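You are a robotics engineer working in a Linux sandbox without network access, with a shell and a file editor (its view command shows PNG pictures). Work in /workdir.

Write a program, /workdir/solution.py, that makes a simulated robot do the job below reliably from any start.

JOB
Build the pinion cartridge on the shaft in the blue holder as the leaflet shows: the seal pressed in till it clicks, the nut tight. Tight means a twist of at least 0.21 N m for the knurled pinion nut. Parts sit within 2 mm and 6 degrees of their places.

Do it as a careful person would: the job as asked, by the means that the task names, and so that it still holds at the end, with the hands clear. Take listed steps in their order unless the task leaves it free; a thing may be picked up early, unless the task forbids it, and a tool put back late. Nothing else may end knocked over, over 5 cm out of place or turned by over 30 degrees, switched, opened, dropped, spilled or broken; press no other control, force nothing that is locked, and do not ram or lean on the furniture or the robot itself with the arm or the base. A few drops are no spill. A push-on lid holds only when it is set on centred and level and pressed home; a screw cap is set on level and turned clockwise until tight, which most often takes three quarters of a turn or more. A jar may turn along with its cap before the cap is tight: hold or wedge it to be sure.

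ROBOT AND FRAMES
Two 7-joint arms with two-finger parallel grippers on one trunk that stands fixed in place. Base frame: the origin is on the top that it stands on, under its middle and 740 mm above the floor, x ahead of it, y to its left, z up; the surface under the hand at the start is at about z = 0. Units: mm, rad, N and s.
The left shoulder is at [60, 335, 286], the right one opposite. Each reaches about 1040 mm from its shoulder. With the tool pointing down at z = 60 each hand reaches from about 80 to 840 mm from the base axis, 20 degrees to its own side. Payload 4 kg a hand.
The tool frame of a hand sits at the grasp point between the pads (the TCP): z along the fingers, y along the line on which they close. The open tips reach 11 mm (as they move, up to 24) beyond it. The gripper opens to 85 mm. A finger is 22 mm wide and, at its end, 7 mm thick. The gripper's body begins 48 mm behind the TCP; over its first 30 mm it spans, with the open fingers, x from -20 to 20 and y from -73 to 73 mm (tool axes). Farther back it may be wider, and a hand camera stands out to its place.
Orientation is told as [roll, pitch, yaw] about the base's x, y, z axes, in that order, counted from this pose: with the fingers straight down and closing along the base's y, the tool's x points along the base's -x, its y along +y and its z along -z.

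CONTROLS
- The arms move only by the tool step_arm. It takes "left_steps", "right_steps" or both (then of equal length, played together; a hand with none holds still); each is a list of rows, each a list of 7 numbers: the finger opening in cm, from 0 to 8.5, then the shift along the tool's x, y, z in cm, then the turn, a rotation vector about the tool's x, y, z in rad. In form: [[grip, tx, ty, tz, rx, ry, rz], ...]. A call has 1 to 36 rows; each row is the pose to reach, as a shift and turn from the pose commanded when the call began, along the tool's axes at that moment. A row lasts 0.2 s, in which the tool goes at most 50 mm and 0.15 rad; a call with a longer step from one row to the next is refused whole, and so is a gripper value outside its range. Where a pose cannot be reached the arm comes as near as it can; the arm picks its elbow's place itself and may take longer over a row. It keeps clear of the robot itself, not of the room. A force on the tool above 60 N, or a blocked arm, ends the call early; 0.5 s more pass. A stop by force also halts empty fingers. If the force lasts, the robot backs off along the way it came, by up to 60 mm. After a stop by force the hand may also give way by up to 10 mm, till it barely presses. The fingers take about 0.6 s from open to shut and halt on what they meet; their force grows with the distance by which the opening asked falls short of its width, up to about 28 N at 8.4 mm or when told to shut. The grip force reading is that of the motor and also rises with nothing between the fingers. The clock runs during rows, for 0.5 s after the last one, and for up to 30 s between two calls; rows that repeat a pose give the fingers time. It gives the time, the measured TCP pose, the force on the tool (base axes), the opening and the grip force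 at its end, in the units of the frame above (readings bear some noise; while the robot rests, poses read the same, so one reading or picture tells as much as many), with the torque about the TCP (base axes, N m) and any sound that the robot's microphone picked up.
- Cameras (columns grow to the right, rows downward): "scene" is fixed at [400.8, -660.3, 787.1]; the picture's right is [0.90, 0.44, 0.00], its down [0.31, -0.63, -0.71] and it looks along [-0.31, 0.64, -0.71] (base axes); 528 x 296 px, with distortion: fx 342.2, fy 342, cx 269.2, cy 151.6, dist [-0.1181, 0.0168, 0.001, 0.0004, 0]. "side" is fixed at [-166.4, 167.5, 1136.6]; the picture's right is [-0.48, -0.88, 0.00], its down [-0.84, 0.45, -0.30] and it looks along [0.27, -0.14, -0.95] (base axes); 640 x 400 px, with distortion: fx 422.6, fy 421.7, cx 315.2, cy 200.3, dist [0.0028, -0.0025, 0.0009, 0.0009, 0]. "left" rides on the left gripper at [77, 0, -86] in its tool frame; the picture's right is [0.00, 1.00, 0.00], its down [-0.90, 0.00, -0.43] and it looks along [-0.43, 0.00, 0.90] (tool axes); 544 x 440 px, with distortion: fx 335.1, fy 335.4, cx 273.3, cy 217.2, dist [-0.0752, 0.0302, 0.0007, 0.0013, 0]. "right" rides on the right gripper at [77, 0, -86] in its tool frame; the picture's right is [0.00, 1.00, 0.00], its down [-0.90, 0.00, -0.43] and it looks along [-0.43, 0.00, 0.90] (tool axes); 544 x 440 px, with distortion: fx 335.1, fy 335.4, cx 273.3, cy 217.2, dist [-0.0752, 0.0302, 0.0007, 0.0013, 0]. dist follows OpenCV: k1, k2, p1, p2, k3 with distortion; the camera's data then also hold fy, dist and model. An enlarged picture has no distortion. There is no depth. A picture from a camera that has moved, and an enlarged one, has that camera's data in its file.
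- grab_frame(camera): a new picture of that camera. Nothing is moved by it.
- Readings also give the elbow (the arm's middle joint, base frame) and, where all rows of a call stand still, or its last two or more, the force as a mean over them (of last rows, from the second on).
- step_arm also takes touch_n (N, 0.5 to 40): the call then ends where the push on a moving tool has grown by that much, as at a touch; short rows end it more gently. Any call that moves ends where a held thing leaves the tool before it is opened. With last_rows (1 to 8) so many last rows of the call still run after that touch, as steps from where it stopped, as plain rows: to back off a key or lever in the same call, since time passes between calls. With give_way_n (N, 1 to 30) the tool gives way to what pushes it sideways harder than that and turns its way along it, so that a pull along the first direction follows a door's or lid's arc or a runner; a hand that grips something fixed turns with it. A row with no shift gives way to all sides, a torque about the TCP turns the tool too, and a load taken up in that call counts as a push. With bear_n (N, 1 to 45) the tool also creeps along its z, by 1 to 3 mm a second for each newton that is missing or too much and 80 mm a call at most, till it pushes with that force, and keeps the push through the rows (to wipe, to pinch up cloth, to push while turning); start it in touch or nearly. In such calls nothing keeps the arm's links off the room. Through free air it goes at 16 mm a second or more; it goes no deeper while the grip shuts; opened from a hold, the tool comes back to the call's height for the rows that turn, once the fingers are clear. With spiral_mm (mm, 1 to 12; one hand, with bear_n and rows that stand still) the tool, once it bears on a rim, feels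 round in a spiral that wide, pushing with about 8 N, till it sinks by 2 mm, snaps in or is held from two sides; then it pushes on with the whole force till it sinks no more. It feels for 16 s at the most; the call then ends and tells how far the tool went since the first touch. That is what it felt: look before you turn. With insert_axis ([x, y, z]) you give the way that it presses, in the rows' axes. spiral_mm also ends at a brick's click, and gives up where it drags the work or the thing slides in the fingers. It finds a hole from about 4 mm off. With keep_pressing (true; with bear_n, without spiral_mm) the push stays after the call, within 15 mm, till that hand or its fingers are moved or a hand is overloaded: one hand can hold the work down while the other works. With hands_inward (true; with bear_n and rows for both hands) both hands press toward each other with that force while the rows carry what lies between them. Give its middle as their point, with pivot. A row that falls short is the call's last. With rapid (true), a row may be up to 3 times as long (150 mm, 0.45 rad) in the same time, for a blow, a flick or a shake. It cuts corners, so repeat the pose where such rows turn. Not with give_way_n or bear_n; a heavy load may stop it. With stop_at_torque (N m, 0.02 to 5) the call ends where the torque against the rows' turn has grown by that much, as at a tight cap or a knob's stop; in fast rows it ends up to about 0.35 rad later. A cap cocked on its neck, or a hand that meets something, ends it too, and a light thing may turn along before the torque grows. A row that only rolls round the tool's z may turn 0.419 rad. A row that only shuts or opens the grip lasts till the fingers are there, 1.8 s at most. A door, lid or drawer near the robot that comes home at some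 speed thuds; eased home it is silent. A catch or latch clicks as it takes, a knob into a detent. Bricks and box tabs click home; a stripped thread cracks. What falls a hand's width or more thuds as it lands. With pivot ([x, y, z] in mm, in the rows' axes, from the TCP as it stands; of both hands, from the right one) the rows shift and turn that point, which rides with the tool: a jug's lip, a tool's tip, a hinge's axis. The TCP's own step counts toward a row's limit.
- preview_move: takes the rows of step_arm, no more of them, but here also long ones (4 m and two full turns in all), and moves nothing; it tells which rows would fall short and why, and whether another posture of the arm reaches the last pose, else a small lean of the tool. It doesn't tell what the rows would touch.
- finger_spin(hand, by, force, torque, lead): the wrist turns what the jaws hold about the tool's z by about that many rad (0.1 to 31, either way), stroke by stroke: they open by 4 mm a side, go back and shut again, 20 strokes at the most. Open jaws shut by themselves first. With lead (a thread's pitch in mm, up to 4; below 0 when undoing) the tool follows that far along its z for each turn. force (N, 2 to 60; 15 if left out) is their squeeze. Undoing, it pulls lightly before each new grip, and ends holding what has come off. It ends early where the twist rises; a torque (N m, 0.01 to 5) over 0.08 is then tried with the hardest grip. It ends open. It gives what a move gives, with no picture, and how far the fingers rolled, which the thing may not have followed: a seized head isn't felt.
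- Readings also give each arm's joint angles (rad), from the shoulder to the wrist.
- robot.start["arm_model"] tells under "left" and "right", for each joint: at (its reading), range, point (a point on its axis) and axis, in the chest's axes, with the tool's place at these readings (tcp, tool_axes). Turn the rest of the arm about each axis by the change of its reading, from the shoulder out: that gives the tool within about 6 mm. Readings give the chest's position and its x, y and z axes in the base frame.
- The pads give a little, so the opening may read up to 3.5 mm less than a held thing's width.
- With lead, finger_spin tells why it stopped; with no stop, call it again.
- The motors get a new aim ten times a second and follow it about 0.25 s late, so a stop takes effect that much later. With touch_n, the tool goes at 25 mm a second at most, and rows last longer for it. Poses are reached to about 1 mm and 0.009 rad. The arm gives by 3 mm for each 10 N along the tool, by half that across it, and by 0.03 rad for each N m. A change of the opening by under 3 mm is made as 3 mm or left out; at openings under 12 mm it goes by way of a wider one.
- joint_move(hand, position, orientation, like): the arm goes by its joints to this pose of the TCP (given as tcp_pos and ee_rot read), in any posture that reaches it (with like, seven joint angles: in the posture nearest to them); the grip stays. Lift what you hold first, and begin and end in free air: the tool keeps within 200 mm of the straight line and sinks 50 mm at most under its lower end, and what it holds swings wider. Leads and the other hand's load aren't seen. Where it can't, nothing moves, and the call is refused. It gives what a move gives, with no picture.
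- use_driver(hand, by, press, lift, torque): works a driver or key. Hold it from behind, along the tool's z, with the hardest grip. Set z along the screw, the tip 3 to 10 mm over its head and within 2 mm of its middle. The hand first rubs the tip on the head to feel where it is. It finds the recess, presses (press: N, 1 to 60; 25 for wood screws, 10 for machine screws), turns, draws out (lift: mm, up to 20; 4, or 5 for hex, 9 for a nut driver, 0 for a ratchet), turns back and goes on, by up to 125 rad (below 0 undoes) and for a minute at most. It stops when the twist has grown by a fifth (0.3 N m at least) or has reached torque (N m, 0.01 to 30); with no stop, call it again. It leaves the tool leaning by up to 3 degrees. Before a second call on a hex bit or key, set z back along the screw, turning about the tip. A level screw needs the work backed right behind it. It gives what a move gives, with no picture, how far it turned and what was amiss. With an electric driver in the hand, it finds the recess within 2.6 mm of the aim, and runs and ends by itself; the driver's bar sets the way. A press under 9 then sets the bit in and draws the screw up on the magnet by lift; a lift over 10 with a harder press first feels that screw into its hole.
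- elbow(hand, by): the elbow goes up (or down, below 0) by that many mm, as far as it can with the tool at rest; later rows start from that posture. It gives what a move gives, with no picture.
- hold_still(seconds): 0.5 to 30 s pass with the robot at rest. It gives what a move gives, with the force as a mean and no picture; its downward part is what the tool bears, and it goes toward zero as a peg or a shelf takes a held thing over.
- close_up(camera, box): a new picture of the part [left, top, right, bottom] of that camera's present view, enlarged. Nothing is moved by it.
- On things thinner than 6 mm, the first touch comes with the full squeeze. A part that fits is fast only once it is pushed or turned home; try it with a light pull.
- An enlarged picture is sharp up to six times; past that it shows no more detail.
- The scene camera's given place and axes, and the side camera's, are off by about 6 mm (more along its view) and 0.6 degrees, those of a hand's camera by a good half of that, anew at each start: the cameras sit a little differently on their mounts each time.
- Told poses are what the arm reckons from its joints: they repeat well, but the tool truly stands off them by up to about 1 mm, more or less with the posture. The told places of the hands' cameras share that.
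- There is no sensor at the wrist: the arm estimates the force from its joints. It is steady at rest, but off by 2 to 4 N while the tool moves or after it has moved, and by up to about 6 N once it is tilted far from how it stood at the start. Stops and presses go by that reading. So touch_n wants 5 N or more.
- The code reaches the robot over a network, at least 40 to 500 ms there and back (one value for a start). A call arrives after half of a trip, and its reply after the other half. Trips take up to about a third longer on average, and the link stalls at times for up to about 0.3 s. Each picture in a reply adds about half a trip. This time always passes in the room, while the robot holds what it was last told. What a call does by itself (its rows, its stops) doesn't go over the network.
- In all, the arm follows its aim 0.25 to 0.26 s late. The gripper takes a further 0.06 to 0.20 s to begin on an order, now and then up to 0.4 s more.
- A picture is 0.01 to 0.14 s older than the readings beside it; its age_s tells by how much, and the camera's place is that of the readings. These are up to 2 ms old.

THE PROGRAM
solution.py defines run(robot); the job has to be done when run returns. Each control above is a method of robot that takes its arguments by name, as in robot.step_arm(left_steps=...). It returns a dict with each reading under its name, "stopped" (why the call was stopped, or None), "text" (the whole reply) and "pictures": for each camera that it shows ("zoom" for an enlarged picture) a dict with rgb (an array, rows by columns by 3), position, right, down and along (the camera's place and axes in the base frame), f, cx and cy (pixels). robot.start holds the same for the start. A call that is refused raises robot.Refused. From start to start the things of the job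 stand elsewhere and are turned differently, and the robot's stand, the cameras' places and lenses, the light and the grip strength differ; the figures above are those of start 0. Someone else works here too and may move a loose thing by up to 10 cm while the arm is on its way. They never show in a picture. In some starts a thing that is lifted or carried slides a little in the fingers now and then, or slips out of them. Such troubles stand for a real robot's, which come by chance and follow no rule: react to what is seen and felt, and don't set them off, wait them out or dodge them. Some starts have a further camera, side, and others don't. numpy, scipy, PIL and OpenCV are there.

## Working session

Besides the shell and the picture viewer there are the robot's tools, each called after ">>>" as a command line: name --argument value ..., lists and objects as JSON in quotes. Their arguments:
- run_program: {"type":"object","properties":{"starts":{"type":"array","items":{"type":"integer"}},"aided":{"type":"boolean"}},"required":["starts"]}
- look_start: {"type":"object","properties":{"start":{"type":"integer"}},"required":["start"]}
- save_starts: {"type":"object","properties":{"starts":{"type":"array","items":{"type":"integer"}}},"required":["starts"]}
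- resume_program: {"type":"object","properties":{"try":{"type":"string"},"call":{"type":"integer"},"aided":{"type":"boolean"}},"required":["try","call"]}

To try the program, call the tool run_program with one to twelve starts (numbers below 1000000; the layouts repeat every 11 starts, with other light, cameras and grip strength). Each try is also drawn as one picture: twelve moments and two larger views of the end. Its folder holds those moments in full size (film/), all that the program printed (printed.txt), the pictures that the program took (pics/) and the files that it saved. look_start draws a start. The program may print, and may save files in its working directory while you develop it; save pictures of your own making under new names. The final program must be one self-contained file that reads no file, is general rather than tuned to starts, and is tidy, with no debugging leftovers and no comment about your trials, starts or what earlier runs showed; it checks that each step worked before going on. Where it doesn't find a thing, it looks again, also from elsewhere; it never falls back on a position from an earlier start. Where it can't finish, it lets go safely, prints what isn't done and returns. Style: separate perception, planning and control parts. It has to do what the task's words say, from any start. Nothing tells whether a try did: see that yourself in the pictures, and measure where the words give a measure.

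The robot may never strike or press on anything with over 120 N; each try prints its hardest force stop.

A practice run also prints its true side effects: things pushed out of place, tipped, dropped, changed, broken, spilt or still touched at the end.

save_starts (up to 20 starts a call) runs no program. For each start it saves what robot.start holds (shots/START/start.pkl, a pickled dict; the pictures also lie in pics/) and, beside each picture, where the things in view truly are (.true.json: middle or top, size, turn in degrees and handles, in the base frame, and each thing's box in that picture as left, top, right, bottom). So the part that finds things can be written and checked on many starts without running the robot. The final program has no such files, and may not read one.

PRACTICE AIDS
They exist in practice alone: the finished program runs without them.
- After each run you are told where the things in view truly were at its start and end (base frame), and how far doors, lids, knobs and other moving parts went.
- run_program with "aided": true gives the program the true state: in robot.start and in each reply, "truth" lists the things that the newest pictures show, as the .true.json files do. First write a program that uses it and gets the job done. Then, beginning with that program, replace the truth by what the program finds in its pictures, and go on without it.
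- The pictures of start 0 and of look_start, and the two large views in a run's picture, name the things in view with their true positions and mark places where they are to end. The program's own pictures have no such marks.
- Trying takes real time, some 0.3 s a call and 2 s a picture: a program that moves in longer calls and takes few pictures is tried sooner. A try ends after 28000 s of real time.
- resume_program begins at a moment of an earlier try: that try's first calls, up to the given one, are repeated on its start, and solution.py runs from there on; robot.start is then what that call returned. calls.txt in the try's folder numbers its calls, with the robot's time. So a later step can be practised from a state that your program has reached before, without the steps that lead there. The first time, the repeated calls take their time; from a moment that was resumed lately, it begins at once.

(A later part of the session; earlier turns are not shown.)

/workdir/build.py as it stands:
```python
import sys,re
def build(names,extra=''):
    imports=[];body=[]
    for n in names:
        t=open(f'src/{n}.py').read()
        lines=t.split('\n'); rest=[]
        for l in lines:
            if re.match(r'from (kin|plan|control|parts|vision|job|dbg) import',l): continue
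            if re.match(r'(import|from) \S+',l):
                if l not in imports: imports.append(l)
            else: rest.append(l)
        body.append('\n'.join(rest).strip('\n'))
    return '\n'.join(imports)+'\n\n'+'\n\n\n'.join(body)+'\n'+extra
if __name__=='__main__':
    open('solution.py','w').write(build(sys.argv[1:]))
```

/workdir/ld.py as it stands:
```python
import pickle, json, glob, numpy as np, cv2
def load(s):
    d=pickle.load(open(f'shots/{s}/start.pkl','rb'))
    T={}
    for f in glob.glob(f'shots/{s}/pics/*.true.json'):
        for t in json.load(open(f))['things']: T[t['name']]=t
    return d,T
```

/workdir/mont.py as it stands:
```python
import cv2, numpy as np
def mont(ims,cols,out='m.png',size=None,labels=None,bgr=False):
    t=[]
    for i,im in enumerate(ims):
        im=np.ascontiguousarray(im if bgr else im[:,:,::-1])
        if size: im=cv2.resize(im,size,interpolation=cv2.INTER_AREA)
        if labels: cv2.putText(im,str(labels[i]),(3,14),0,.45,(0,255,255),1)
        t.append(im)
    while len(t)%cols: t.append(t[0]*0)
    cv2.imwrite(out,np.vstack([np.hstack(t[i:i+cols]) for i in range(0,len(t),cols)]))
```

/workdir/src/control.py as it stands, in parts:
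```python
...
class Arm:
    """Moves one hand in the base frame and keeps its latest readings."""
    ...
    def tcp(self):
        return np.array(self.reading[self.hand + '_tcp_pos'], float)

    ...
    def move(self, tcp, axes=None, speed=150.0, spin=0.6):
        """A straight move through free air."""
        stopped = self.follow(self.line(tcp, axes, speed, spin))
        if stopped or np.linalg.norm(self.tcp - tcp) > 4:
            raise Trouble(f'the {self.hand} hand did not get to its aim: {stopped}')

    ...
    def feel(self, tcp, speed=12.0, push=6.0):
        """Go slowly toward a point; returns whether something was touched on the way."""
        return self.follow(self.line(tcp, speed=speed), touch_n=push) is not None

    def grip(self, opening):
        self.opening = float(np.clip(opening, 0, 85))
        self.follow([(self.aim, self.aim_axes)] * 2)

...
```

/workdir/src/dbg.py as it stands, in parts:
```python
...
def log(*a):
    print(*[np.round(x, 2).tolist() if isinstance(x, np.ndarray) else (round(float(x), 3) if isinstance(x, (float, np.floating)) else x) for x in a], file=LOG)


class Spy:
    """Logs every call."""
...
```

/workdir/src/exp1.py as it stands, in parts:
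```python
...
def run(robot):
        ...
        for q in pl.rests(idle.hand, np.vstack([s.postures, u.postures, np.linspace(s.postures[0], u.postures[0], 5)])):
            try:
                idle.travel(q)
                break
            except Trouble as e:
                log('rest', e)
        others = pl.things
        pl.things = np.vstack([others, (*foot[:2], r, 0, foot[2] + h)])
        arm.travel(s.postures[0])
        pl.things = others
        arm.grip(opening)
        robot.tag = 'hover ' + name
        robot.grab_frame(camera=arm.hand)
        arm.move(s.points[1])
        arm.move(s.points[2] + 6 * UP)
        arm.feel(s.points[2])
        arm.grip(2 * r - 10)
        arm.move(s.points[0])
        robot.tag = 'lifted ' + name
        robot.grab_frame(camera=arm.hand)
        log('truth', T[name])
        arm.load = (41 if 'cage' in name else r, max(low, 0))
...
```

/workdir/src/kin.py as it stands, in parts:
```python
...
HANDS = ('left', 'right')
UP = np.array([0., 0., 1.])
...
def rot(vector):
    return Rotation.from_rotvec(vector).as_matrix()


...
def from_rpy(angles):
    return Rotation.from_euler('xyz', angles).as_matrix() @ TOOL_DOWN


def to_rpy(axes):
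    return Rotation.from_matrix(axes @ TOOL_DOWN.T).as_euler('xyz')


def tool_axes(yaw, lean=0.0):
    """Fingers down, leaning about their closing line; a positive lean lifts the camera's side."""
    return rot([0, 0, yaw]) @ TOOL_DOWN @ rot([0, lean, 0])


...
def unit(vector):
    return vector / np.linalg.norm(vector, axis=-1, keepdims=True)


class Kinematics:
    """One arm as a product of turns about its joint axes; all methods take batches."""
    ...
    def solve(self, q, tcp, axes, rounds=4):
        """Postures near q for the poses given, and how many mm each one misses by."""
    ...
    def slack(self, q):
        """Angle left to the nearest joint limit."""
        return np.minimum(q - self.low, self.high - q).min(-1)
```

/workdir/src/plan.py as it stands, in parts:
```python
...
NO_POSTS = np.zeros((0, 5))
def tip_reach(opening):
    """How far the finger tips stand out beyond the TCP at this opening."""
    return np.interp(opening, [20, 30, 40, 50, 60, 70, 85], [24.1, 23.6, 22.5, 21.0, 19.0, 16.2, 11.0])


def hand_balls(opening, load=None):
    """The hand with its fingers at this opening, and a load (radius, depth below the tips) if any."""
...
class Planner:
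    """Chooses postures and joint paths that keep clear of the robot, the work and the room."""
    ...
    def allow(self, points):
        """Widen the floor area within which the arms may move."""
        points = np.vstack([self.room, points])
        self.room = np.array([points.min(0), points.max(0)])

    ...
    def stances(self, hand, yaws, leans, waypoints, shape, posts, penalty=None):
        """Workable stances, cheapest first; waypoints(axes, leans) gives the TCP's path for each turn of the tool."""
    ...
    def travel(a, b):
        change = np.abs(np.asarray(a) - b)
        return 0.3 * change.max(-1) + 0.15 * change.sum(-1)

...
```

```bash
cd /workdir && cat runs/010_start0/log.txt runs/010_start0/calls.txt; cat runs/008_start0/log.txt | cut -c1-260 | head -60; sed -n 1,200p runs/008_start0/solution.py | tail -60
```

```text
===== brass depth shim
plan right 2.645 [-26.0, -30.0] [1.29, 0.76, 0.0, 1.58, -0.71, 0.85, 1.89] [0.7, 0.34, 0.0, 2.11, -0.6, 0.98, 2.33] 0.773
1 joint_move REFUSED it found no way there; nothing moved
jm [ 0.84  0.23  0.    1.9  -0.    1.01 -2.41] 14.4 err [0.  0.1 0.2] [ 0. -2.  5.] z 220.2 F [-0.8, 0.7, -0.9] Mz -0.1 w 85.1 q [ 0.87  0.22  0.03  1.9  -0.01  1.01 -2.4 ] None
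hold 15.9 err [0.  0.1 0.1] [-2. -2.  5.] z 220.1 F [-0.4, 0.7, -1.0] Mz -0.1 w 85.1 q [ 0.87  0.22  0.03  1.9  -0.01  1.01 -2.4 ] None
rel [0.3 0.  0. ] 16.7 err [-0.3  0.   0.1] [-2. -2.  5.] z 220.1 F [-0.5, 0.6, -0.8] Mz -0.1 w 85.1 q [ 0.87  0.22  0.03  1.9  -0.01  1.01 -2.4 ] None
rel [0.3 0.  0. ] 17.5 err [-0.6  0.   0.1] [-2. -2.  5.] z 220.1 F [-0.4, 0.5, -0.9] Mz -0.11 w 85.1 q [ 0.87  0.22  0.03  1.9  -0.01  1.01 -2.4 ] None
rel [0.3 0.  0. ] 18.3 err [0.1 0.7 0.2] [-2. -0.  5.] z 220.2 F [-1.0, 0.5, -0.9] Mz -0.13 w 85.1 q [ 0.87  0.23  0.03  1.9  -0.01  1.02 -2.4 ] None
rel [-0.3  0.   0. ] 19.1 err [0.3 0.7 0.2] [-2. -0.  5.] z 220.2 F [-0.9, 0.5, -1.0] Mz -0.13 w 85.1 q [ 0.87  0.23  0.03  1.9  -0.01  1.01 -2.4 ] None
rel [-0.3  0.   0. ] 19.9 err [-0.4  0.1  0.2] [-2. -2.  5.] z 220.2 F [-1.1, 0.1, -0.8] Mz -0.11 w 85.1 q [ 0.87  0.22  0.03  1.9  -0.01  1.01 -2.4 ] None
rel [0.  0.3 0. ] 20.6 err [-0.4 -0.2  0.3] [-2. -2.  5.] z 220.3 F [-1.0, 0.1, -0.6] Mz -0.12 w 85.1 q [ 0.87  0.22  0.03  1.9  -0.01  1.01 -2.4 ] None
rel [0.  0.3 0. ] 21.4 err [-0.4 -0.5  0.2] [-2. -2.  5.] z 220.2 F [-1.0, 0.1, -0.7] Mz -0.11 w 85.1 q [ 0.87  0.22  0.03  1.9  -0.01  1.01 -2.4 ] None
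rel [ 0.  -0.3  0. ] 22.2 err [-0.4 -0.2  0.2] [-2. -2.  5.] z 220.2 F [-1.0, 0.2, -0.7] Mz -0.12 w 85.1 q [ 0.87  0.22  0.03  1.9  -0.01  1.01 -2.4 ] None
rel [  0.   0. -20.] 23.0 err [ 0.1  0.3 -0.2] [-2. -0.  5.] z 199.8 F [-2.0, -1.4, -0.8] Mz -0.03 w 85.1 q [ 0.87  0.26  0.03  1.94 -0.01  0.95 -2.4 ] None
rel [  0.   0. -20.] 23.8 err [-0.5 -0.1 -0.5] [-2. -0.  5.] z 179.5 F [-0.5, -0.6, -1.1] Mz -0.01 w 85.1 q [ 0.87  0.29  0.03  1.97 -0.01  0.88 -2.4 ] None
rel [  0.   0. -20.] 24.5 err [-0.2  0.2  0.3] [0. 0. 5.] z 160.3 F [-1.0, 0.8, -1.1] Mz 0.02 w 85.1 q [ 0.86  0.32  0.03  2.   -0.01  0.82 -2.4 ] None
rel [ 0.  0. 20.] 25.3 err [ 0.4  0.  -0.2] [ 0. -2.  5.] z 179.8 F [-1.8, 1.0, -1.0] Mz -0.04 w 85.1 q [ 0.87  0.29  0.03  1.98 -0.01  0.88 -2.4 ] None
rel [30.  0.  0.] 26.1 err [-0.2  0.4  0.2] [ 0.  0. -3.] z 180.2 F [-1.6, -0.9, -0.8] Mz -0.06 w 85.1 q [ 0.82  0.33  0.04  1.91 -0.02  0.9  -2.34] None
rel [ 0. 30.  0.] 26.9 err [-0.2 -0.4 -0.2] [-3. -2. -1.] z 179.8 F [-0.1, -0.5, 1.0] Mz -0.07 w 85.1 q [ 0.87  0.37  0.04  1.84 -0.01  0.93 -2.4 ] None
rel [-30.   0.   0.] 27.7 err [ 0.1  0.1 -0.4] [-0. -4. -1.] z 179.6 F [-0.3, -1.2, 0.6] Mz -0.08 w 85.1 q [ 0.92  0.33  0.03  1.91 -0.01  0.9  -2.46] None
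hold 29.2 err [ 0.5  0.1 -0.5] [-0. -2. -1.] z 179.5 F [0.0, -1.2, 0.7] Mz -0.08 w 85.1 q [ 0.92  0.33  0.03  1.9  -0.01  0.9  -2.45] None
jm [ 1.81  0.47  1.36  1.93 -0.5   1.16 -1.83] 33.4 err [ 0.  -0.5 -0.3] [-5.  2. -3.] z 219.7 F [-1.4, -1.4, -0.1] Mz -0.12 w 85.1 q [ 1.8   0.45  1.33  1.93 -0.48  1.15 -1.85] None
rel [   0.    0. -100.] 35.0 err [ 0.2 -0.1 -0.3] [-5.  0. -1.] z 119.7 F [-0.7, 0.0, 0.9] Mz -0.05 w 85.1 q [ 1.62  0.61  1.13  2.09 -0.72  0.91 -1.66] None
rel [  0.   0. 100.] 36.8 err [ 0.  -0.4  0.7] [-5. -3. -1.] z 220.7 F [-0.8, 0.5, -1.2] Mz -0.06 w 85.1 q [ 1.8   0.45  1.34  1.93 -0.48  1.15 -1.86] None
rel [   0.    0. -100.] 38.3 err [ 0.1 -0.8 -0.1] [-5.  0.  1.] z 119.9 F [-1.3, -1.4, 0.6] Mz 0.05 w 85.1 q [ 1.61  0.6   1.11  2.09 -0.7   0.9  -1.66] None
rel [  0.   0. -80.] 39.7 err [ 0.2 -0.9 -0.2] [-4.  2. -1.] z 39.8 F [-1.4, -0.9, -0.3] Mz -0.1 w 85.1 q [ 1.47  0.76  0.92  2.15 -0.96  0.72 -1.46] None
rel [0. 0. 0.] 41.1 err [-0.2 -0.5  0.1] [-2.  2.  1.] z 40.1 F [-1.2, -1.0, -0.6] Mz -0.13 w 85.1 q [ 1.47  0.76  0.92  2.16 -0.96  0.72 -1.46] None
rel [  0.   0. -40.] 45.1 err [0.6 0.  9.9] [-2.  4.  1.] z 9.9 F [-1.1, -0.5, 1.0] Mz 0.06 w 85.1 q [ 1.41  0.81  0.83  2.17 -1.07  0.66 -1.38] stopped in row 17 (right hand): the force on the tool changed by as much as was asked; the commanded pose now lies 
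time_s: 45.1
left_tcp_pos: [394.5, 487.6, 374.6]
left_ee_rot: [0.0, 0.0, 0.0]
left_ft_force: [0.1, 0.2, 0.0]
left_moment: [-0.03, 0.01, 0.0]
left_gripper_width: 85.1
left_grip_force: 0.1
left_joint angles: [-0.005, 0.134, 0.518, 1.511, -0.066, 1.515, -2.618]
left_elbow: [119.2, 336.8, 702.0]
right_tcp_pos: [300.6, -60.0, 9.9]
right_ee_rot: [0.004, 0.002, 1.571]
right_ft_force: [-1.1, -0.5, 1.0]
right_moment: [0.02, -0.3, 0.06]
right_gripper_width: 85.1
right_grip_force: 0.2
right_joint angles: [1.412, 0.813, 0.831, 2.166, -1.066, 0.661, -1.375]
right_elbow: [115.9, -25.9, 570.9]
right joints allow a turn about the tool's z of: [1.92, -6.283]
chest position: [0.0, -0.2, 285.7]
chest axes: [[1.0, 0.0, 0.0], [0.0, 1.0, 0.0], [0.0, 0.0, 1.0]]
stopped in row 17 (right hand): the force on the tool changed by as much as was asked; the commanded pose now lies on the row's line, as far along as the tool got
hold 46.2 err [0.5 0.1 9.9] [0. 4. 1.] z 9.9 F [-1.4, -0.6, 0.7] Mz 0.06 w 85.1 q [ 1.41  0.81  0.83  2.17 -1.07  0.66 -1.38] None
rel [ 0.  0. 20.] 47.4 err [-0.5  0.5 10.1] [0. 2. 1.] z 30.1 F [-1.6, 0.0, -1.0] Mz -0.05 w 85.1 q [ 1.45  0.77  0.88  2.16 -0.99  0.7  -1.44] None
rel [0. 0. 0.] 49.0 err [ 0.5 -1.  -0.1] [0. 2. 1.] z 30.0 F [-1.7, 0.4, -0.9] Mz -0.02 w 70.3 q [ 1.45  0.77  0.88  2.16 -0.99  0.7  -1.43] None
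rel [  0.   0. -40.] 51.5 err [ 0.8 -0.7 25.1] [0. 4. 1.] z 15.2 F [-0.5, -1.8, 1.1] Mz -0.02 w 70.3 q [ 1.42  0.8   0.84  2.16 -1.04  0.67 -1.39] stopped in row 10 (right hand): the force on the tool changed by as much as was asked; the commanded pose now lie

hold 52.5 err [ 0.7 -0.6 25.1] [0. 2. 1.] z 15.2 F [-0.6, -1.7, 0.8] Mz -0.02 w 70.3 q [ 1.42  0.8   0.84  2.17 -1.04  0.67 -1.39] None
rel [ 0.  0. 20.] 53.5 err [ 0.6 -0.5 25.2] [0. 2. 1.] z 35.3 F [0.6, -0.8, 0.2] Mz -0.15 w 70.3 q [ 1.45  0.76  0.89  2.16 -0.97  0.7  -1.45] None
rel [0. 0. 0.] 55.1 err [-0.1 -0.1 -0.1] [0. 2. 1.] z 35.2 F [0.8, -0.9, 0.0] Mz -0.14 w 60.3 q [ 1.45  0.76  0.89  2.16 -0.97  0.7  -1.45] None
rel [  0.   0. -40.] 57.9 err [ 0.4  0.2 22.7] [0. 4. 1.] z 18.0 F [-0.1, -0.3, 0.8] Mz 0.1 w 60.3 q [ 1.42  0.79  0.84  2.16 -1.03  0.67 -1.4 ] stopped in row 11 (right hand): the force on the tool changed by as much as was asked; the commanded pose now lies 

hold 58.9 err [ 0.3  0.3 22.7] [0. 2. 1.] z 18.0 F [-0.2, -0.5, 0.5] Mz 0.11 w 60.3 q [ 1.42  0.79  0.84  2.16 -1.03  0.67 -1.4 ] None
rel [ 0.  0. 20.] 59.9 err [-0.6  0.1 23.2] [2. 2. 1.] z 38.5 F [-0.1, -0.1, -0.2] Mz -0.06 w 60.3 q [ 1.46  0.75  0.89  2.16 -0.96  0.7  -1.46] None
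rel [0. 0. 0.] 61.5 err [ 0.6 -0.8 -1.1] [2. 2. 1.] z 37.4 F [0.0, 0.2, -0.1] Mz -0.05 w 50.3 q [ 1.45  0.75  0.89  2.16 -0.96  0.7  -1.46] None
rel [  0.   0. -40.] 64.3 err [ 0.8 -0.8 21.3] [0. 4. 1.] z 19.8 F [-1.1, -1.8, 0.9] Mz 0.04 w 50.3 q [ 1.42  0.78  0.84  2.16 -1.02  0.67 -1.41] stopped in row 11 (right hand): the force on the tool changed by as much as was asked; the commanded pose now lies
                pp=p+(p1-p)*i/n; QQ=Q@Rot.from_rotvec(rv*i/n).as_matrix()
                rows.append([g,*(Q0.T@(pp-p0)/10),*Rot.from_matrix(Q0.T@QQ).as_rotvec()])
            p,Q=p1,Q1
        return [[float(v) for v in r] for r in rows]
    def go(s,h,way,grip=None,step=40.,rstep=.13,**k):
        rows=s.rows(h,way,grip,step,rstep)
        if grip is not None: s.grip[h]=grip
        r=s.note(s.r.step_arm(**{h+'_steps':rows[:36]},**k))
        if len(rows)>36 and not r['stopped']: return s.go(h,way[-1:],None,step,rstep,**k)
        return r
    def show(s,h,tag=''):
        r=s.st; print(tag,h,r['time_s'],r[h+'_tcp_pos'],r[h+'_ee_rot'],'F',r[h+'_ft_force'],'M',r[h+'_moment'],'w',r[h+'_gripper_width'],r[h+'_grip_force'],'q',r[h+'_joint angles'],r['stopped'])
    def pic(s,c): return s.note(s.r.grab_frame(camera=c))['pictures'][c]
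    def zoom(s,c,box): return s.note(s.r.close_up(camera=c,box=[int(round(b)) for b in box]))['pictures']['zoom']
def project(pic,P):
    P=np.atleast_2d(P)-pic['position']
    x=P@pic['right']; y=P@pic['down']; z=P@pic['along']; x=x/z; y=y/z
    if pic.get('dist') is not None:
        k1,k2,p1,p2,k3=pic['dist']; r2=x*x+y*y; d=1+k1*r2+k2*r2*r2+k3*r2**3
        x,y=x*d+2*p1*x*y+p2*(r2+2*x*x),y*d+p1*(r2+2*y*y)+2*p2*x*y
    return np.stack([pic['f']*x+pic['cx'],pic.get('fy',pic['f'])*y+pic['cy']],-1)
CAM_P=np.array([77.,0,-86.2]); CAM_R=np.array([[0,1,0],[-.9026,0,-.4305],[-.4305,0,.9026]]).T
def look_pose(target,dist,off_vertical,yaw):
    Q=down(yaw,0); Q=Q@Ry(-(np.radians(off_vertical)-np.radians(25.5)))
    c=np.array(target,float)-Q@CAM_R[:,2]*dist
    return c-Q@CAM_P,Q
def zoom_at(b,h,P,half):
    p,Q=b.pose(h); d=(Q@CAM_R).T@(np.array(P)-p-Q@CAM_P)
    u=273.3+335*d[0]/d[2]; v=217.2+335*d[1]/d[2]; r=max(37,335*half/d[2])
    return b.zoom(h,[u-r*1.236,v-r,u+r*1.236,v+r])
def best_q(k,p,Q,qnow,sw=0):
    g=np.array([(sw,a,c) for a in(0,1) for c in (0,1)]); N=len(g)
    P=np.tile(p,(N,1)); A=np.tile(Q,(N,1,1))
    q,e=k.solve(k.seeds(P,A,g[:,0],g[:,1],g[:,2]),P,A)
    cost=np.abs(q-qnow).sum(1)*.2+100*((e>1)|(k.slack(q)<.08))
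    return q[cost.argmin()],cost.min()
def run(robot):
    b=Bot(robot); f=open('log.txt','w')
    K={h:Kinematics(robot.start['arm_model'][h],robot.start['chest position']) for h in HANDS}
    h='right'; cmd={}
    def log(tag):
        r=b.st; p,Q=b.pose(h)
        print(tag,r['time_s'],'err',(p-cmd['p']).round(1),(rotvec(Q@cmd['Q'].T)*1000).round(0),'z',p[2],'F',r[h+'_ft_force'],'Mz',r[h+'_moment'][2],'w',r[h+'_gripper_width'],'q',np.round(r[h+'_joint angles'],2),r['stopped'],file=f,flush=True)
    def jm(p,Q,sw=0):
        p=np.array(p,float); q,c=best_q(K[h],p,Q,np.array(b.st[h+'_joint angles']),sw)
        b.note(robot.joint_move(hand=h,position=list(p),orientation=list(R_to_rpy(Q)),like=list(q))); cmd.update(p=p,Q=Q); log('jm %s'%q.round(2))
    def rel(d,n=1,g=8.5,**k):
        d=np.array(d,float); t=cmd['Q'].T@d/10
        b.note(robot.step_arm(right_steps=[[g,*(t*i/n),0,0,0] for i in range(1,n+1)],**k)); cmd['p']=cmd['p']+d; log('rel %s'%d)
    jm([300,-60,220],down(1.57))
    b.note(robot.hold_still(seconds=1)); log('hold')
    for d in ([.3,0,0],[.3,0,0],[.3,0,0],[-.3,0,0],[-.3,0,0],[0,.3,0],[0,.3,0],[0,-.3,0],[0,0,-20],[0,0,-20],[0,0,-20],[0,0,20],[30,0,0],[0,30,0],[-30,0,0]): rel(d)
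    b.note(robot.hold_still(seconds=1)); log('hold')
    jm([300,-60,220],down(1.57),.6)
    rel([0,0,-100],5); rel([0,0,100],5); rel([0,0,-100],5); rel([0,0,-80],4)
    for w in (8.5,7,6,5,4,3,2,0):
        rel([0,0,0],4,w)
        rel([0,0,-40],20,w,touch_n=6); print(b.st['text'] if w==8.5 else '',file=f)
        b.note(robot.hold_still(seconds=.5)); log('hold')
        rel([0,0,20],2,w); cmd['p']=b.pose(h)[0]cat: runs/010_start0/calls.txt: No such file or directory
```

```bash
cd /workdir && python3 - <<'E'
t=open('src/exp1.py').read()
t=t.replace("""        arm.travel(s.postures[0])
        pl.things = others
        arm.grip(opening)
""","""        arm.grip(opening)
        arm.travel(s.postures[0])
        pl.things = others
""")
open('src/exp1.py','w').write(t)
E
python3 build.py kin plan control dbg exp1
```

```text
(no output)
```

>>> run_program --starts '[0]' --aided true

```text
start 0: the program crashed; ended at 38 s after 30 calls; force stops 0; side effects: none; picture: runs/011_start0/film.png
truly, at the start (base frame, mm): brass depth shim middle [57.0, 237.0, 16.0], turned -101.0 degrees; large bearing cone middle [201.0, 56.0, 8.0], turned -56.0 degrees; large bearing cup middle [142.0, 145.0, 7.0], turned -68.0 degrees; black spacer sleeve middle [163.0, 240.0, 11.0], turned -126.0 degrees; red bearing cage middle [319.0, 92.0, 30.0], turned -87.0 degrees; small bearing cup middle [164.0, -121.0, 6.0], turned -93.0 degrees; small bearing cone middle [151.0, -262.0, 8.0], turned -102.0 degrees; black oil slinger middle [45.0, 176.0, 16.0], turned -101.0 degrees; splined drive flange middle [255.0, -227.0, 13.0], turned -62.0 degrees; pinion washer middle [33.0, 119.0, 17.0], turned -101.0 degrees; green oil seal middle [90.0, -81.0,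 6.0], turned -75.0 degrees; knurled pinion nut middle [158.0, -329.0, 8.0], turned -62.0 degrees; pinion leaflet middle [514.0, -67.0, 133.0], turned -84.0 degrees; pinion shaft middle [180.0, -30.0, 70.0], turned -90.0 degrees; white tray middle [305.0, 585.0, 13.0], turned -90.0 degrees
truly, at the end (base frame, mm): brass depth shim middle [180.0, -30.0, 39.0], turned -105.0 degrees; large bearing cone middle [193.0, 50.0, 8.0], turned -55.0 degrees; large bearing cup middle [142.0, 145.0, 7.0], turned -68.0 degrees; black spacer sleeve middle [163.0, 240.0, 11.0], turned -126.0 degrees; red bearing cage middle [319.0, 92.0, 30.0], turned -87.0 degrees; small bearing cup middle [164.0, -121.0, 6.0], turned -93.0 degrees; small bearing cone middle [151.0, -262.0, 8.0], turned -102.0 degrees; black oil slinger middle [45.0, 176.0, 16.0], turned -101.0 degrees; splined drive flange middle [255.0, -227.0, 13.0], turned -62.0 degrees; pinion washer middle [33.0, 119.0, 17.0], turned -101.0 degrees; green oil seal middle [90.0, -81.0, 6.0], turned -75.0 degrees; knurled pinion nut middle [158.0, -329.0, 8.0], turned -62.0 degrees; pinion shaft middle [180.0, -30.0, 70.0], turned -90.0 degrees; shim board middle [45.0, 176.0, 8.0], turned -101.0 degrees; pinion leaflet middle [514.0, -67.0, 133.0], turned -84.0 degrees; white tray middle [305.0, 585.0, 13.0], turned -90.0 degrees
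Traceback (most recent call last):
  File "solution.py", line 560, in run
    arm.move(s.points[0])
    ~~~~~~~~^^^^^^^^^^^^^
  File "solution.py", line 411, in move
    raise Trouble(f'the {self.hand} hand did not get to its aim: {stopped}')
<run_path>.Trouble: the right hand did not get to its aim: stopped in row 3 (right hand): the held thing left the tool; the commanded pose is now the measured one
```

```bash
cd /workdir && cut -c1-330 runs/011_start0/log.txt; ls runs/011_start0/pics
```

```text
===== brass depth shim
plan right 2.645 [-26.0, -30.0] [1.29, 0.76, 0.0, 1.58, -0.71, 0.85, 1.89] [0.7, 0.34, 0.0, 2.11, -0.6, 0.98, 2.33] 0.721
   1 step_arm right  t 2.1 [376.9, 5.1, 326.7] [-0.003, -0.002, -0.002] F [-0.1, -0.1, 0.0] M [0.01, -0.01, 0.01] w 52.2 0.1 
   2 joint_move right  t 4.9 [61.6, 233.6, 108.0] [0.0, 0.522, -0.455] F [-0.1, -1.3, -0.5] M [0.25, -0.02, -0.22] w 52.2 0.0 
   3 grab_frame {'camera': 'right'} hover brass depth shim
   4 step_arm right  t 6.0 [62.0, 234.7, 68.4] [0.002, 0.524, -0.454] F [-1.6, -0.8, -0.1] M [0.0, -0.32, -0.12] w 52.5 0.1 
   5 step_arm right  t 6.7 [61.7, 234.7, 43.1] [0.0, 0.524, -0.454] F [-2.1, -0.6, -0.8] M [0.06, -0.33, -0.19] w 52.2 0.0 
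   6 step_arm right {'touch_n': 6.0} t 7.9 [61.7, 234.6, 37.8] [0.0, 0.524, -0.454] F [-2.8, -1.1, 0.0] M [0.01, -0.43, -0.22] w 52.2 0.1 
   7 step_arm right  t 9.8 [61.7, 234.7, 37.8] [0.0, 0.524, -0.454] F [-2.9, -1.1, 0.1] M [0.01, -0.43, -0.22] w 36.6 27.5 
   8 step_arm right  t 11.0 [61.2, 234.4, 107.8] [0.0, 0.522, -0.454] F [0.3, -1.7, -1.2] M [0.28, 0.05, -0.03] w 36.6 27.5 
   9 grab_frame {'camera': 'right'} lifted brass depth shim
truth {'name': 'brass depth shim', 'centre': [56.0, 237.0, 86.0], 'size': [38.0, 38.0, 1.0], 'yaw': -101.0, 'tilt': 1, 'foot_top_z': [85.0, 87.0]}
   10 joint_move right  t 13.3 [185.0, -33.0, 222.3] [-0.002, 0.52, -0.525] F [-0.8, -0.1, -0.9] M [0.03, -0.09, 0.02] w 36.6 27.4 
   11 joint_move right  t 14.5 [185.0, -32.5, 172.6] [0.0, 0.522, -0.524] F [-1.8, -1.3, -0.9] M [0.01, -0.21, -0.08] w 36.6 27.1 
   12 step_arm right  t 15.3 [208.2, -46.6, 162.7] [-0.002, 0.523, -0.524] F [-2.7, 0.6, -1.2] M [-0.14, -0.26, -0.07] w 36.6 27.0 
   13 grab_frame {'camera': 'right'} align brass depth shim
   14 close_up {'camera': 'right', 'box': [150, 150, 400, 352]} align brass depth shim
truth {'name': 'brass depth shim', 'centre': [202.0, -43.0, 141.0], 'size': [38.0, 38.0, 1.0], 'yaw': -105.0, 'tilt': 1, 'foot_top_z': [139.0, 142.0]}
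   15 step_arm right  t 16.3 [184.7, -33.1, 162.7] [0.0, 0.52, -0.522] F [-0.5, -1.7, -0.1] M [0.23, -0.19, -0.14] w 36.6 27.3 
   16 close_up {'camera': 'right', 'box': [150, 150, 400, 352]} align brass depth shim
   17 step_arm right {'touch_n': 6.0} t 20.8 [185.0, -32.7, 86.7] [0.001, 0.524, -0.521] F [-2.3, -1.5, -0.3] M [0.14, -0.4, -0.19] w 36.6 27.6 
   18 grab_frame {'camera': 'right'} down brass depth shim
truth {'name': 'brass depth shim', 'centre': [180.0, -30.0, 64.0], 'size': [38.0, 38.0, 1.0], 'yaw': -105.0, 'tilt': 1, 'foot_top_z': [63.0, 66.0]}
   19 step_arm right  t 22.2 [185.0, -32.7, 86.7] [0.001, 0.524, -0.521] F [-2.2, -1.6, -0.2] M [0.15, -0.37, -0.18] w 52.2 0.1 
   20 step_arm right  t 23.6 [184.7, -33.0, 183.2] [0.001, 0.52, -0.524] F [-0.7, -0.7, -1.6] M [0.05, -0.09, -0.1] w 52.2 0.0 
   21 grab_frame {'camera': 'right'} after brass depth shim
truth {'name': 'brass depth shim', 'centre': [180.0, -30.0, 39.0], 'size': [38.0, 38.0, 1.0], 'yaw': -105.0, 'tilt': 0, 'foot_top_z': [38.0, 39.0]}
===== large bearing cone
plan right 2.348 [75.0, 15.0] [0.81, 1.08, -0.92, 1.34, 0.63, 1.61, 2.67] [0.89, 0.51, 0.0, 1.8, -0.31, 1.29, 2.67] 1.173
   22 step_arm right  t 26.0 [185.0, -33.0, 182.7] [0.001, 0.522, -0.524] F [-0.5, -0.8, -1.1] M [0.05, -0.11, -0.1] w 64.0 0.0 
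   23 joint_move right  t 30.1 [202.5, 60.6, 204.7] [-0.002, 0.524, 1.307] F [-1.3, -1.2, 1.1] M [0.1, -0.18, -0.22] w 64.0 0.1 
   24 joint_move right  t 31.5 [202.1, 60.2, 94.1] [-0.002, 0.525, 1.307] F [-0.7, -1.7, 0.8] M [0.18, -0.15, -0.2] w 64.0 0.0 
   25 grab_frame {'camera': 'right'} hover large bearing cone
   26 step_arm right  t 32.5 [202.1, 61.1, 55.1] [-0.002, 0.525, 1.307] F [-2.1, -1.4, 1.0] M [0.12, -0.26, -0.15] w 64.0 0.0 
   27 step_arm right  t 33.3 [201.9, 61.0, 30.7] [-0.002, 0.524, 1.307] F [-0.6, -1.5, 0.3] M [0.11, -0.19, -0.14] w 64.0 0.0 
   28 step_arm right {'touch_n': 6.0} t 34.5 [201.8, 60.1, 24.8] [-0.002, 0.524, 1.307] F [-1.0, -0.9, 1.5] M [0.07, -0.18, -0.07] w 64.0 0.1 
   29 step_arm right  t 36.6 [202.9, 61.9, 27.4] [-0.003, 0.522, 1.305] F [-0.1, 0.0, 5.3] M [0.09, -0.35, -0.17] w 42.9 16.3 
   30 step_arm right  t 37.8 [202.4, 60.6, 95.5] [0.0, 0.518, 1.308] F [-0.7, -2.6, -0.3] M [0.14, -0.06, -0.13] w 39.6 0.1 stopped in row 3 (right hand): the held thing left the tool; the commanded pose is now the measured one
000_left.json
000_left.png
000_right.json
000_right.png
000_scene.json
000_scene.png
000_side.json
000_side.png
003_right.json
003_right.png
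011_right.json
011_right.png
015_right.json
015_right.png
016_zoom.json
016_zoom.png
019_zoom.json
019_zoom.png
021_right.json
021_right.png
025_right.json
025_right.png
030_right.json
030_right.png
```

```bash
cd /workdir && cat > mr.py <<'E'
import sys,glob,pickle,os
from mont import *
def load_run(run):
    run=glob.glob(f'runs/{int(run):03d}_*')[0] if str(run).isdigit() else run
    out={}
    for f in sorted(glob.glob(run+'/v*.pkl')):
        n=int(os.path.basename(f)[1:-4]); p=pickle.load(open(f,'rb'))
        g=glob.glob(run+'/pics/%03d_*.png'%n)
        if g: p['rgb']=cv2.imread(g[0])[:,:,::-1].copy(); out[n]=p
    return out
if __name__=='__main__':
    o=load_run(sys.argv[1]); pat=sys.argv[2] if len(sys.argv)>2 else ''
    import re
    o={n:p for n,p in o.items() if re.search(pat,'%d %s'%(n,p['tag']))}
    cols=int(sys.argv[3]) if len(sys.argv)>3 else 4; w=int(sys.argv[4]) if len(sys.argv)>4 else 408
    mont([p['rgb'] for p in o.values()],cols,size=(w,int(w*440/544)),labels=['%d %s'%(n,p['tag']) for n,p in o.items()])
E
python3 mr.py 11
```

```text
(no output)
```

View /workdir/m.png

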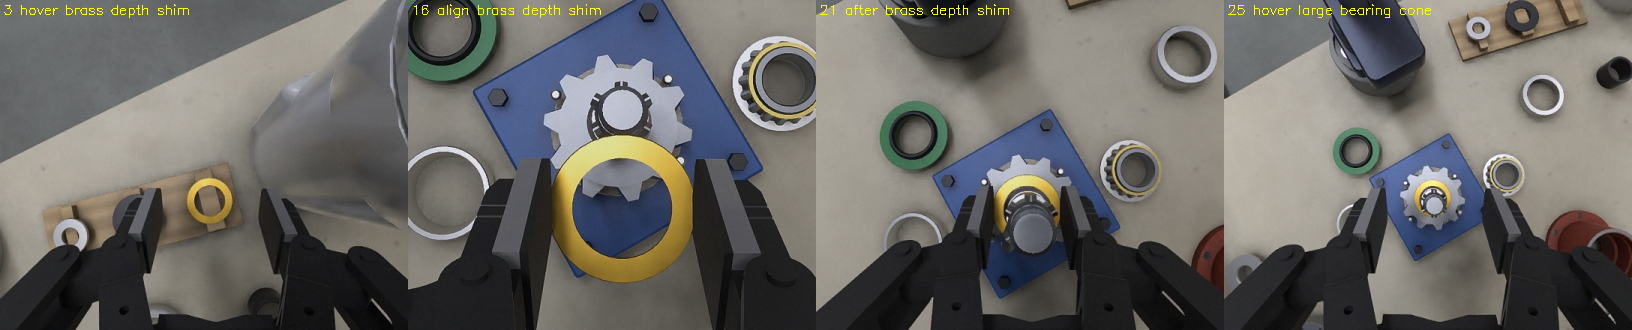

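```bash
cd /workdir && python3 - <<'E'
t=open('mr.py').read()
t=t.replace("""    for f in sorted(glob.glob(run+'/v*.pkl')):
        n=int(os.path.basename(f)[1:-4]); p=pickle.load(open(f,'rb'))
        g=glob.glob(run+'/pics/%03d_*.png'%n)
        if g: p['rgb']=cv2.imread(g[0])[:,:,::-1].copy(); out[n]=p
""","""    num=lambda f:int(re.search(r'\\d+',os.path.basename(f)).group())
    pics=sorted([g for g in glob.glob(run+'/pics/*.png') if num(g)>0],key=num); vs=sorted(glob.glob(run+'/v*.pkl'),key=num)
    for f,g in zip(vs[::-1],pics[::-1]):
        p=pickle.load(open(f,'rb')); p['rgb']=cv2.imread(g)[:,:,::-1].copy(); out[num(f)]=p
    out=dict(sorted(out.items()))
""").replace("import sys,","import re,sys,")
open('mr.py','w').write(t)
E
cat > src/exp2.py <<'E'
from dbg import *


def hold_offset(axes, lean, width, low, d):
    s = 1 if lean >= 0 else -1
    flat = unit(axes[:, 0] * [1, 1, 0])
    return low * UP - s * d * flat + s * 11 * axes[:, 0] - tip_reach(width) * axes[:, 2]


def run(robot):
    robot = Spy(robot)
    pl = Planner(robot.start)
    arm = Arm(robot, pl, 'right')
    T = robot.truth
    name = 'large bearing cone'
    pl.tower = np.array([(180, -30, 12, 0, 142), (180, -30, 70, 0, 15)])
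    pl.strip = np.array([-40, 400.])
    pl.allow([[-150, -450], [510, 450]])
    arm.grip(58)
    first = True
    for lean, d, low in ((0, 11, 0.5), (15, 3, 0.5), (30, 2, 0.5), (30, 0, 0.5), (40, 1, 0.5), (30, 4, 0.5), (30, -1.5, 0.5)):
        lean = np.radians(lean)
        foot = np.array(T[name]['centre'][:2] + [0.])
        axes = tool_axes(np.radians(75), lean)
        at = foot + hold_offset(axes, lean, 48.6, 0, d)
        log('=====', np.degrees(lean), d, foot, at)
        if first:
            s = pl.stances('right', [np.radians(75)], [lean], lambda a, l: np.array([[at + 70 * UP, at]]), hand_balls(58), NO_POSTS)[0]
            arm.travel(s.postures[0])
            first = False
        arm.move(at + 60 * UP, axes)
        arm.move(at + 6 * UP)
        arm.feel(at - 8 * UP)
        touch = arm.tcp[2]
        log('touch', touch - at[2])
        arm.move(np.append(at[:2], touch + (tip_reach(48.6) - tip_reach(58)) * np.cos(lean) + low))
        z = arm.aim.copy()
        arm.grip(36)
        try:
            arm.move(z + 60 * UP)
            arm.move(z + 60 * UP + [0, 30, 0], speed=250)
            arm.move(z + 60 * UP, speed=250)
            robot.tag = 'lean %.0f d %.1f' % (np.degrees(lean), d)
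            robot.close_up(camera='right', box=[150, 150, 400, 352])
            log('truth', T[name])
            arm.move(z + 4 * UP)
            arm.feel(z - 2 * UP)
        except Trouble as e:
            log(e)
        arm.grip(58)
        arm.move(z + 60 * UP)
        robot.grab_frame(camera='right')
        log('truth', T[name])
E
python3 build.py kin plan control dbg exp2
```

```text
(no output)
```

>>> run_program --starts '[0]' --aided true

```text
start 0: the program crashed; ended at 6 s after 4 calls; force stops 0; side effects: pc pinion is still touched; picture: runs/012_start0/film.png
truly, at the start (base frame, mm): brass depth shim middle [57.0, 237.0, 16.0], turned -101.0 degrees; large bearing cone middle [201.0, 56.0, 8.0], turned -56.0 degrees; large bearing cup middle [142.0, 145.0, 7.0], turned -68.0 degrees; black spacer sleeve middle [163.0, 240.0, 11.0], turned -126.0 degrees; red bearing cage middle [319.0, 92.0, 30.0], turned -87.0 degrees; small bearing cup middle [164.0, -121.0, 6.0], turned -93.0 degrees; small bearing cone middle [151.0, -262.0, 8.0], turned -102.0 degrees; black oil slinger middle [45.0, 176.0, 16.0], turned -101.0 degrees; splined drive flange middle [255.0, -227.0, 13.0], turned -62.0 degrees; pinion washer middle [33.0, 119.0, 17.0], turned -101.0 degrees; green oil seal middle [90.0, -81.0, 6.0], turned -75.0 degrees; knurled pinion nut middle [158.0, -329.0, 8.0], turned -62.0 degrees; pinion leaflet middle [514.0, -67.0, 133.0], turned -84.0 degrees; pinion shaft middle [180.0, -30.0, 70.0], turned -90.0 degrees; white tray middle [305.0, 585.0, 13.0], turned -90.0 degrees
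truly, at the end (base frame, mm): brass depth shim middle [57.0, 237.0, 16.0], turned -101.0 degrees; large bearing cone middle [201.0, 56.0, 8.0], turned -56.0 degrees; large bearing cup middle [142.0, 145.0, 7.0], turned -68.0 degrees; black spacer sleeve middle [163.0, 240.0, 11.0], turned -126.0 degrees; red bearing cage middle [319.0, 92.0, 30.0], turned -87.0 degrees; small bearing cup middle [164.0, -121.0, 6.0], turned -93.0 degrees; small bearing cone middle [151.0, -262.0, 8.0], turned -102.0 degrees; black oil slinger middle [45.0, 176.0, 16.0], turned -101.0 degrees; splined drive flange middle [255.0, -227.0, 13.0], turned -62.0 degrees; pinion washer middle [33.0, 119.0, 17.0], turned -101.0 degrees; green oil seal middle [90.0, -81.0, 6.0], turned -75.0 degrees; knurled pinion nut middle [158.0, -329.0, 8.0], turned -62.0 degrees; pinion shaft middle [180.0, -30.0, 70.0], turned -90.0 degrees; shim board middle [45.0, 176.0, 8.0], turned -101.0 degrees; pinion leaflet middle [514.0, -67.0, 133.0], turned -84.0 degrees; white tray middle [305.0, 585.0, 13.0], turned -90.0 degrees
Traceback (most recent call last):
  File "solution.py", line 519, in run
    arm.move(at + 6 * UP)
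    ~~~~~~~~^^^^^^^^^^^^^
  File "solution.py", line 411, in move
    raise Trouble(f'the {self.hand} hand did not get to its aim: {stopped}')
<run_path>.Trouble: the right hand did not get to its aim: None
```

```bash
cd /workdir && grep -E "===|truth|touch |w [34]|left the" runs/012_start0/log.txt | cut -c1-200; python3 mr.py 12 '' 7 270
```

```text
===== 0.0 11 [201.0, 56.0, 0.0] [201.0, 56.0, 21.21]Traceback (most recent call last):
  File "/workdir/mr.py", line 17, in <module>
    mont([p['rgb'] for p in o.values()],cols,size=(w,int(w*440/544)),labels=['%d %s'%(n,p['tag']) for n,p in o.items()])
    ~~~~^^^^^^^^^^^^^^^^^^^^^^^^^^^^^^^^^^^^^^^^^^^^^^^^^^^^^^^^^^^^^^^^^^^^^^^^^^^^^^^^^^^^^^^^^^^^^^^^^^^^^^^^^^^^^^^^
  File "/workdir/mont.py", line 10, in mont
    cv2.imwrite(out,np.vstack([np.hstack(t[i:i+cols]) for i in range(0,len(t),cols)]))
                    ~~~~~~~~~^^^^^^^^^^^^^^^^^^^^^^^^^^^^^^^^^^^^^^^^^^^^^^^^^^^^^^^^
    return _nx.concatenate(arrs, 0, dtype=dtype, casting=casting)
           ~~~~~~~~~~~~~~~^^^^^^^^^^^^^^^^^^^^^^^^^^^^^^^^^^^^^^^
ValueError: need at least one array to concatenate
```

```bash
cd /workdir && python3 - <<'E'
t=open('src/exp2.py').read()
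t=t.replace("np.radians(75)","np.radians(YAW)").replace("hand_balls(58), NO_POSTS)","hand_balls(58), pl.tower)")
t=t.replace("""            arm.move(z + 4 * UP)
""","""            if lean == 0:
                arm.move(z + 170 * UP)
                z = z + [100, -110, 0]
                arm.move(z + 170 * UP)
            arm.move(z + 4 * UP)
""")
t+="YAW = 160\n"
open('src/exp2.py','w').write(t)
E
python3 build.py kin plan control dbg exp2
```

```text
(no output)
```

>>> run_program --starts '[0]' --aided true

```text
start 0: the program crashed; ended at 1 s after 1 calls; force stops 0; side effects: none; picture: runs/013_start0/film.png
truly, at the start (base frame, mm): brass depth shim middle [57.0, 237.0, 16.0], turned -101.0 degrees; large bearing cone middle [201.0, 56.0, 8.0], turned -56.0 degrees; large bearing cup middle [142.0, 145.0, 7.0], turned -68.0 degrees; black spacer sleeve middle [163.0, 240.0, 11.0], turned -126.0 degrees; red bearing cage middle [319.0, 92.0, 30.0], turned -87.0 degrees; small bearing cup middle [164.0, -121.0, 6.0], turned -93.0 degrees; small bearing cone middle [151.0, -262.0, 8.0], turned -102.0 degrees; black oil slinger middle [45.0, 176.0, 16.0], turned -101.0 degrees; splined drive flange middle [255.0, -227.0, 13.0], turned -62.0 degrees; pinion washer middle [33.0, 119.0, 17.0], turned -101.0 degrees; green oil seal middle [90.0, -81.0, 6.0], turned -75.0 degrees; knurled pinion nut middle [158.0, -329.0, 8.0], turned -62.0 degrees; pinion leaflet middle [514.0, -67.0, 133.0], turned -84.0 degrees; pinion shaft middle [180.0, -30.0, 70.0], turned -90.0 degrees; white tray middle [305.0, 585.0, 13.0], turned -90.0 degrees
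truly, at the end (base frame, mm): brass depth shim middle [57.0, 237.0, 16.0], turned -101.0 degrees; large bearing cone middle [201.0, 56.0, 8.0], turned -56.0 degrees; large bearing cup middle [142.0, 145.0, 7.0], turned -68.0 degrees; black spacer sleeve middle [163.0, 240.0, 11.0], turned -126.0 degrees; red bearing cage middle [319.0, 92.0, 30.0], turned -87.0 degrees; small bearing cup middle [164.0, -121.0, 6.0], turned -93.0 degrees; small bearing cone middle [151.0, -262.0, 8.0], turned -102.0 degrees; black oil slinger middle [45.0, 176.0, 16.0], turned -101.0 degrees; splined drive flange middle [255.0, -227.0, 13.0], turned -62.0 degrees; pinion washer middle [33.0, 119.0, 17.0], turned -101.0 degrees; green oil seal middle [90.0, -81.0, 6.0], turned -75.0 degrees; knurled pinion nut middle [158.0, -329.0, 8.0], turned -62.0 degrees; pinion leaflet middle [514.0, -67.0, 133.0], turned -84.0 degrees; pinion shaft middle [180.0, -30.0, 70.0], turned -90.0 degrees; white tray middle [305.0, 585.0, 13.0], turned -90.0 degrees
Traceback (most recent call last):
  File "solution.py", line 515, in run
    s = pl.stances('right', [np.radians(YAW)], [lean], lambda a, l: np.array([[at + 70 * UP, at]]), hand_balls(58), pl.tower)[0]
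        ~~~~~~~~~~~~~~~~~~~~~~~~~~~~~~~~~~~~~~~~~~~~~~~~~~~~~~~~~~~~~~~~~~~~~~~~~~~~~~~~~~~~~~~~~~~~~~~~~~~~~~~~~~~~~~~~~~~~~^^^
IndexError: list index out of range
```

```bash
cd /workdir && grep -E "===|truth|^touch |left the" runs/013_start0/log.txt | cut -c1-200; grep -E "w [34]" runs/013_start0/log.txt | awk 'NR%6==1' | cut -c1-200;  python3 mr.py 13 'lean' 7 270
```

```text
===== 0.0 11 [201.0, 56.0, 0.0] [201.0, 56.0, 21.21]Traceback (most recent call last):
  File "/workdir/mr.py", line 17, in <module>
    mont([p['rgb'] for p in o.values()],cols,size=(w,int(w*440/544)),labels=['%d %s'%(n,p['tag']) for n,p in o.items()])
    ~~~~^^^^^^^^^^^^^^^^^^^^^^^^^^^^^^^^^^^^^^^^^^^^^^^^^^^^^^^^^^^^^^^^^^^^^^^^^^^^^^^^^^^^^^^^^^^^^^^^^^^^^^^^^^^^^^^^
  File "/workdir/mont.py", line 10, in mont
    cv2.imwrite(out,np.vstack([np.hstack(t[i:i+cols]) for i in range(0,len(t),cols)]))
                    ~~~~~~~~~^^^^^^^^^^^^^^^^^^^^^^^^^^^^^^^^^^^^^^^^^^^^^^^^^^^^^^^^
    return _nx.concatenate(arrs, 0, dtype=dtype, casting=casting)
           ~~~~~~~~~~~~~~~^^^^^^^^^^^^^^^^^^^^^^^^^^^^^^^^^^^^^^^
ValueError: need at least one array to concatenate
```

```bash
cd /workdir && cat > fake.py <<'E'
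"""Kinematic stand-in, only to catch errors before a real try."""
import sys, os, runpy, numpy as np
sys.path.insert(0,'/workdir/src'); sys.path.insert(0,'/workdir')
from kin import *; from ld import load
class Refused(Exception): pass
class Fake:
    Refused=Refused
    def __init__(s,n):
        d,T=load(n); T={**load((n+11)%22)[1],**T}; s.start=dict(d,truth=list(T.values())); s.r=dict(s.start,text='',stopped=None); s.r.pop('pictures')
        s.K={h:Kinematics(d['arm_model'][h],d['chest position']) for h in HANDS}
    def put(s,h,p,R,q):
        q,e=s.K[h].solve(q,p,R,8)
        if e[0]>1 or s.K[h].slack(q)[0]<0: print('FAKE: unreachable',h,p.round(),e,q.round(2))
        s.r={**s.r,h+'_tcp_pos':p.round(1).tolist(),h+'_ee_rot':to_rpy(R).round(3).tolist(),h+'_joint angles':q[0].round(3).tolist(),'stopped':None}
    def step_arm(s,**k):
        for h in HANDS:
            if h+'_steps' in k:
                p0,R0=np.array(s.r[h+'_tcp_pos']),from_rpy(s.r[h+'_ee_rot']); last=np.zeros(7)
                assert len(k[h+'_steps'])<=36
                for row in k[h+'_steps']:
                    row=np.array(row); assert np.linalg.norm((row-last)[1:4])<=5 and np.linalg.norm((row-last)[4:])<=.42; last=row
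                    s.put(h,p0+R0@row[1:4]*10,R0@rot(row[4:]),s.r[h+'_joint angles']); s.r[h+'_gripper_width']=row[0]*10
        return s.r
    def joint_move(s,hand,position,orientation,like): s.put(hand,np.array(position),from_rpy(orientation),like); return s.r
    def grab_frame(s,camera): return {'pictures':{camera:s.start['pictures'][camera]}}
    def close_up(s,camera,box): return {'pictures':{'zoom':s.start['pictures'][camera]}}
    def hold_still(s,**k): return s.r
    def finger_spin(s,**k): return s.r
if __name__=='__main__':
    r=Fake(int(sys.argv[1])); os.makedirs('/tmp/fake',exist_ok=True); os.chdir('/tmp/fake'); os.system('rm -f *.pkl log.txt')
    runpy.run_path('/workdir/solution.py')['run'](r); print('ok')
E
for y in 120 140 180 200 ; do sed -i "s/^YAW = .*/YAW = $y/" src/exp2.py; python3 build.py kin plan control dbg exp2; echo $y; python3 fake.py 0 2>&1 | tail -2; done
```

```text
120
        ~~~~~~~~~~~~~~~~~~~~~~~~~~~~~~~~~~~~~~~~~~~~~~~~~~~~~~~~~~~~~~~~~~~~~~~~~~~~~~~~~~~~~~~~~~~~~~~~~~~~~~~~~~~~~~~~~~~~~^^^
IndexError: list index out of range
140
        ~~~~~~~~~~~~~~~~~~~~~~~~~~~~~~~~~~~~~~~~~~~~~~~~~~~~~~~~~~~~~~~~~~~~~~~~~~~~~~~~~~~~~~~~~~~~~~~~~~~~~~~~~~~~~~~~~~~~~^^^
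IndexError: list index out of range
180
        ~~~~~~~~~~~~~~~~~~~~~~~~~~~~~~~~~~~~~~~~~~~~~~~~~~~~~~~~~~~~~~~~~~~~~~~~~~~~~~~~~~~~~~~~~~~~~~~~~~~~~~~~~~~~~~~~~~~~~^^^
IndexError: list index out of range
200
        ~~~~~~~~~~~~~~~~~~~~~~~~~~~~~~~~~~~~~~~~~~~~~~~~~~~~~~~~~~~~~~~~~~~~~~~~~~~~~~~~~~~~~~~~~~~~~~~~~~~~~~~~~~~~~~~~~~~~~^^^
IndexError: list index out of range
```

```bash
cd /workdir && cat > t7.py <<'E'
import sys; sys.path.insert(0,'src')
from ld import *; from plan import *
d,T=load(0); pl=Planner(d); pl.strip = np.array([-40, 400.]); pl.allow([[-150, -450], [510, 450]])
tower=np.array([(180, -30, 12, 0, 142), (180, -30, 70, 0, 15)])
at=np.array([201,56,21.2])
for posts in (NO_POSTS,tower[:1],tower):
  a=pl.stances('right',np.radians(np.arange(-180,180,10)),[0.],lambda a,l:np.array([at+70*UP,at])+0*a[:,None,:,0],hand_balls(58),posts)
  print(sorted({round(np.degrees(s.yaw)) for s in a}))
E
python3 t7.py
```

```text
[-180, -170, -160, -150, -140, -130, -120, -110, -100, -90, -80, -70, -60, -50, -40, -30, -20, -10, 0, 10, 20, 30, 40, 50, 60, 70, 80, 90, 100, 110, 120, 130, 140, 150, 160, 170]
[-180, -170, -160, -150, -140, -130, -120, -110, -100, -90, -80, -70, -60, -50, -40, -30, -20, -10, 0, 10, 20, 30, 40, 50, 100, 110, 120, 130, 140, 150, 160, 170]
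[-120, -110, -100, -90]
```

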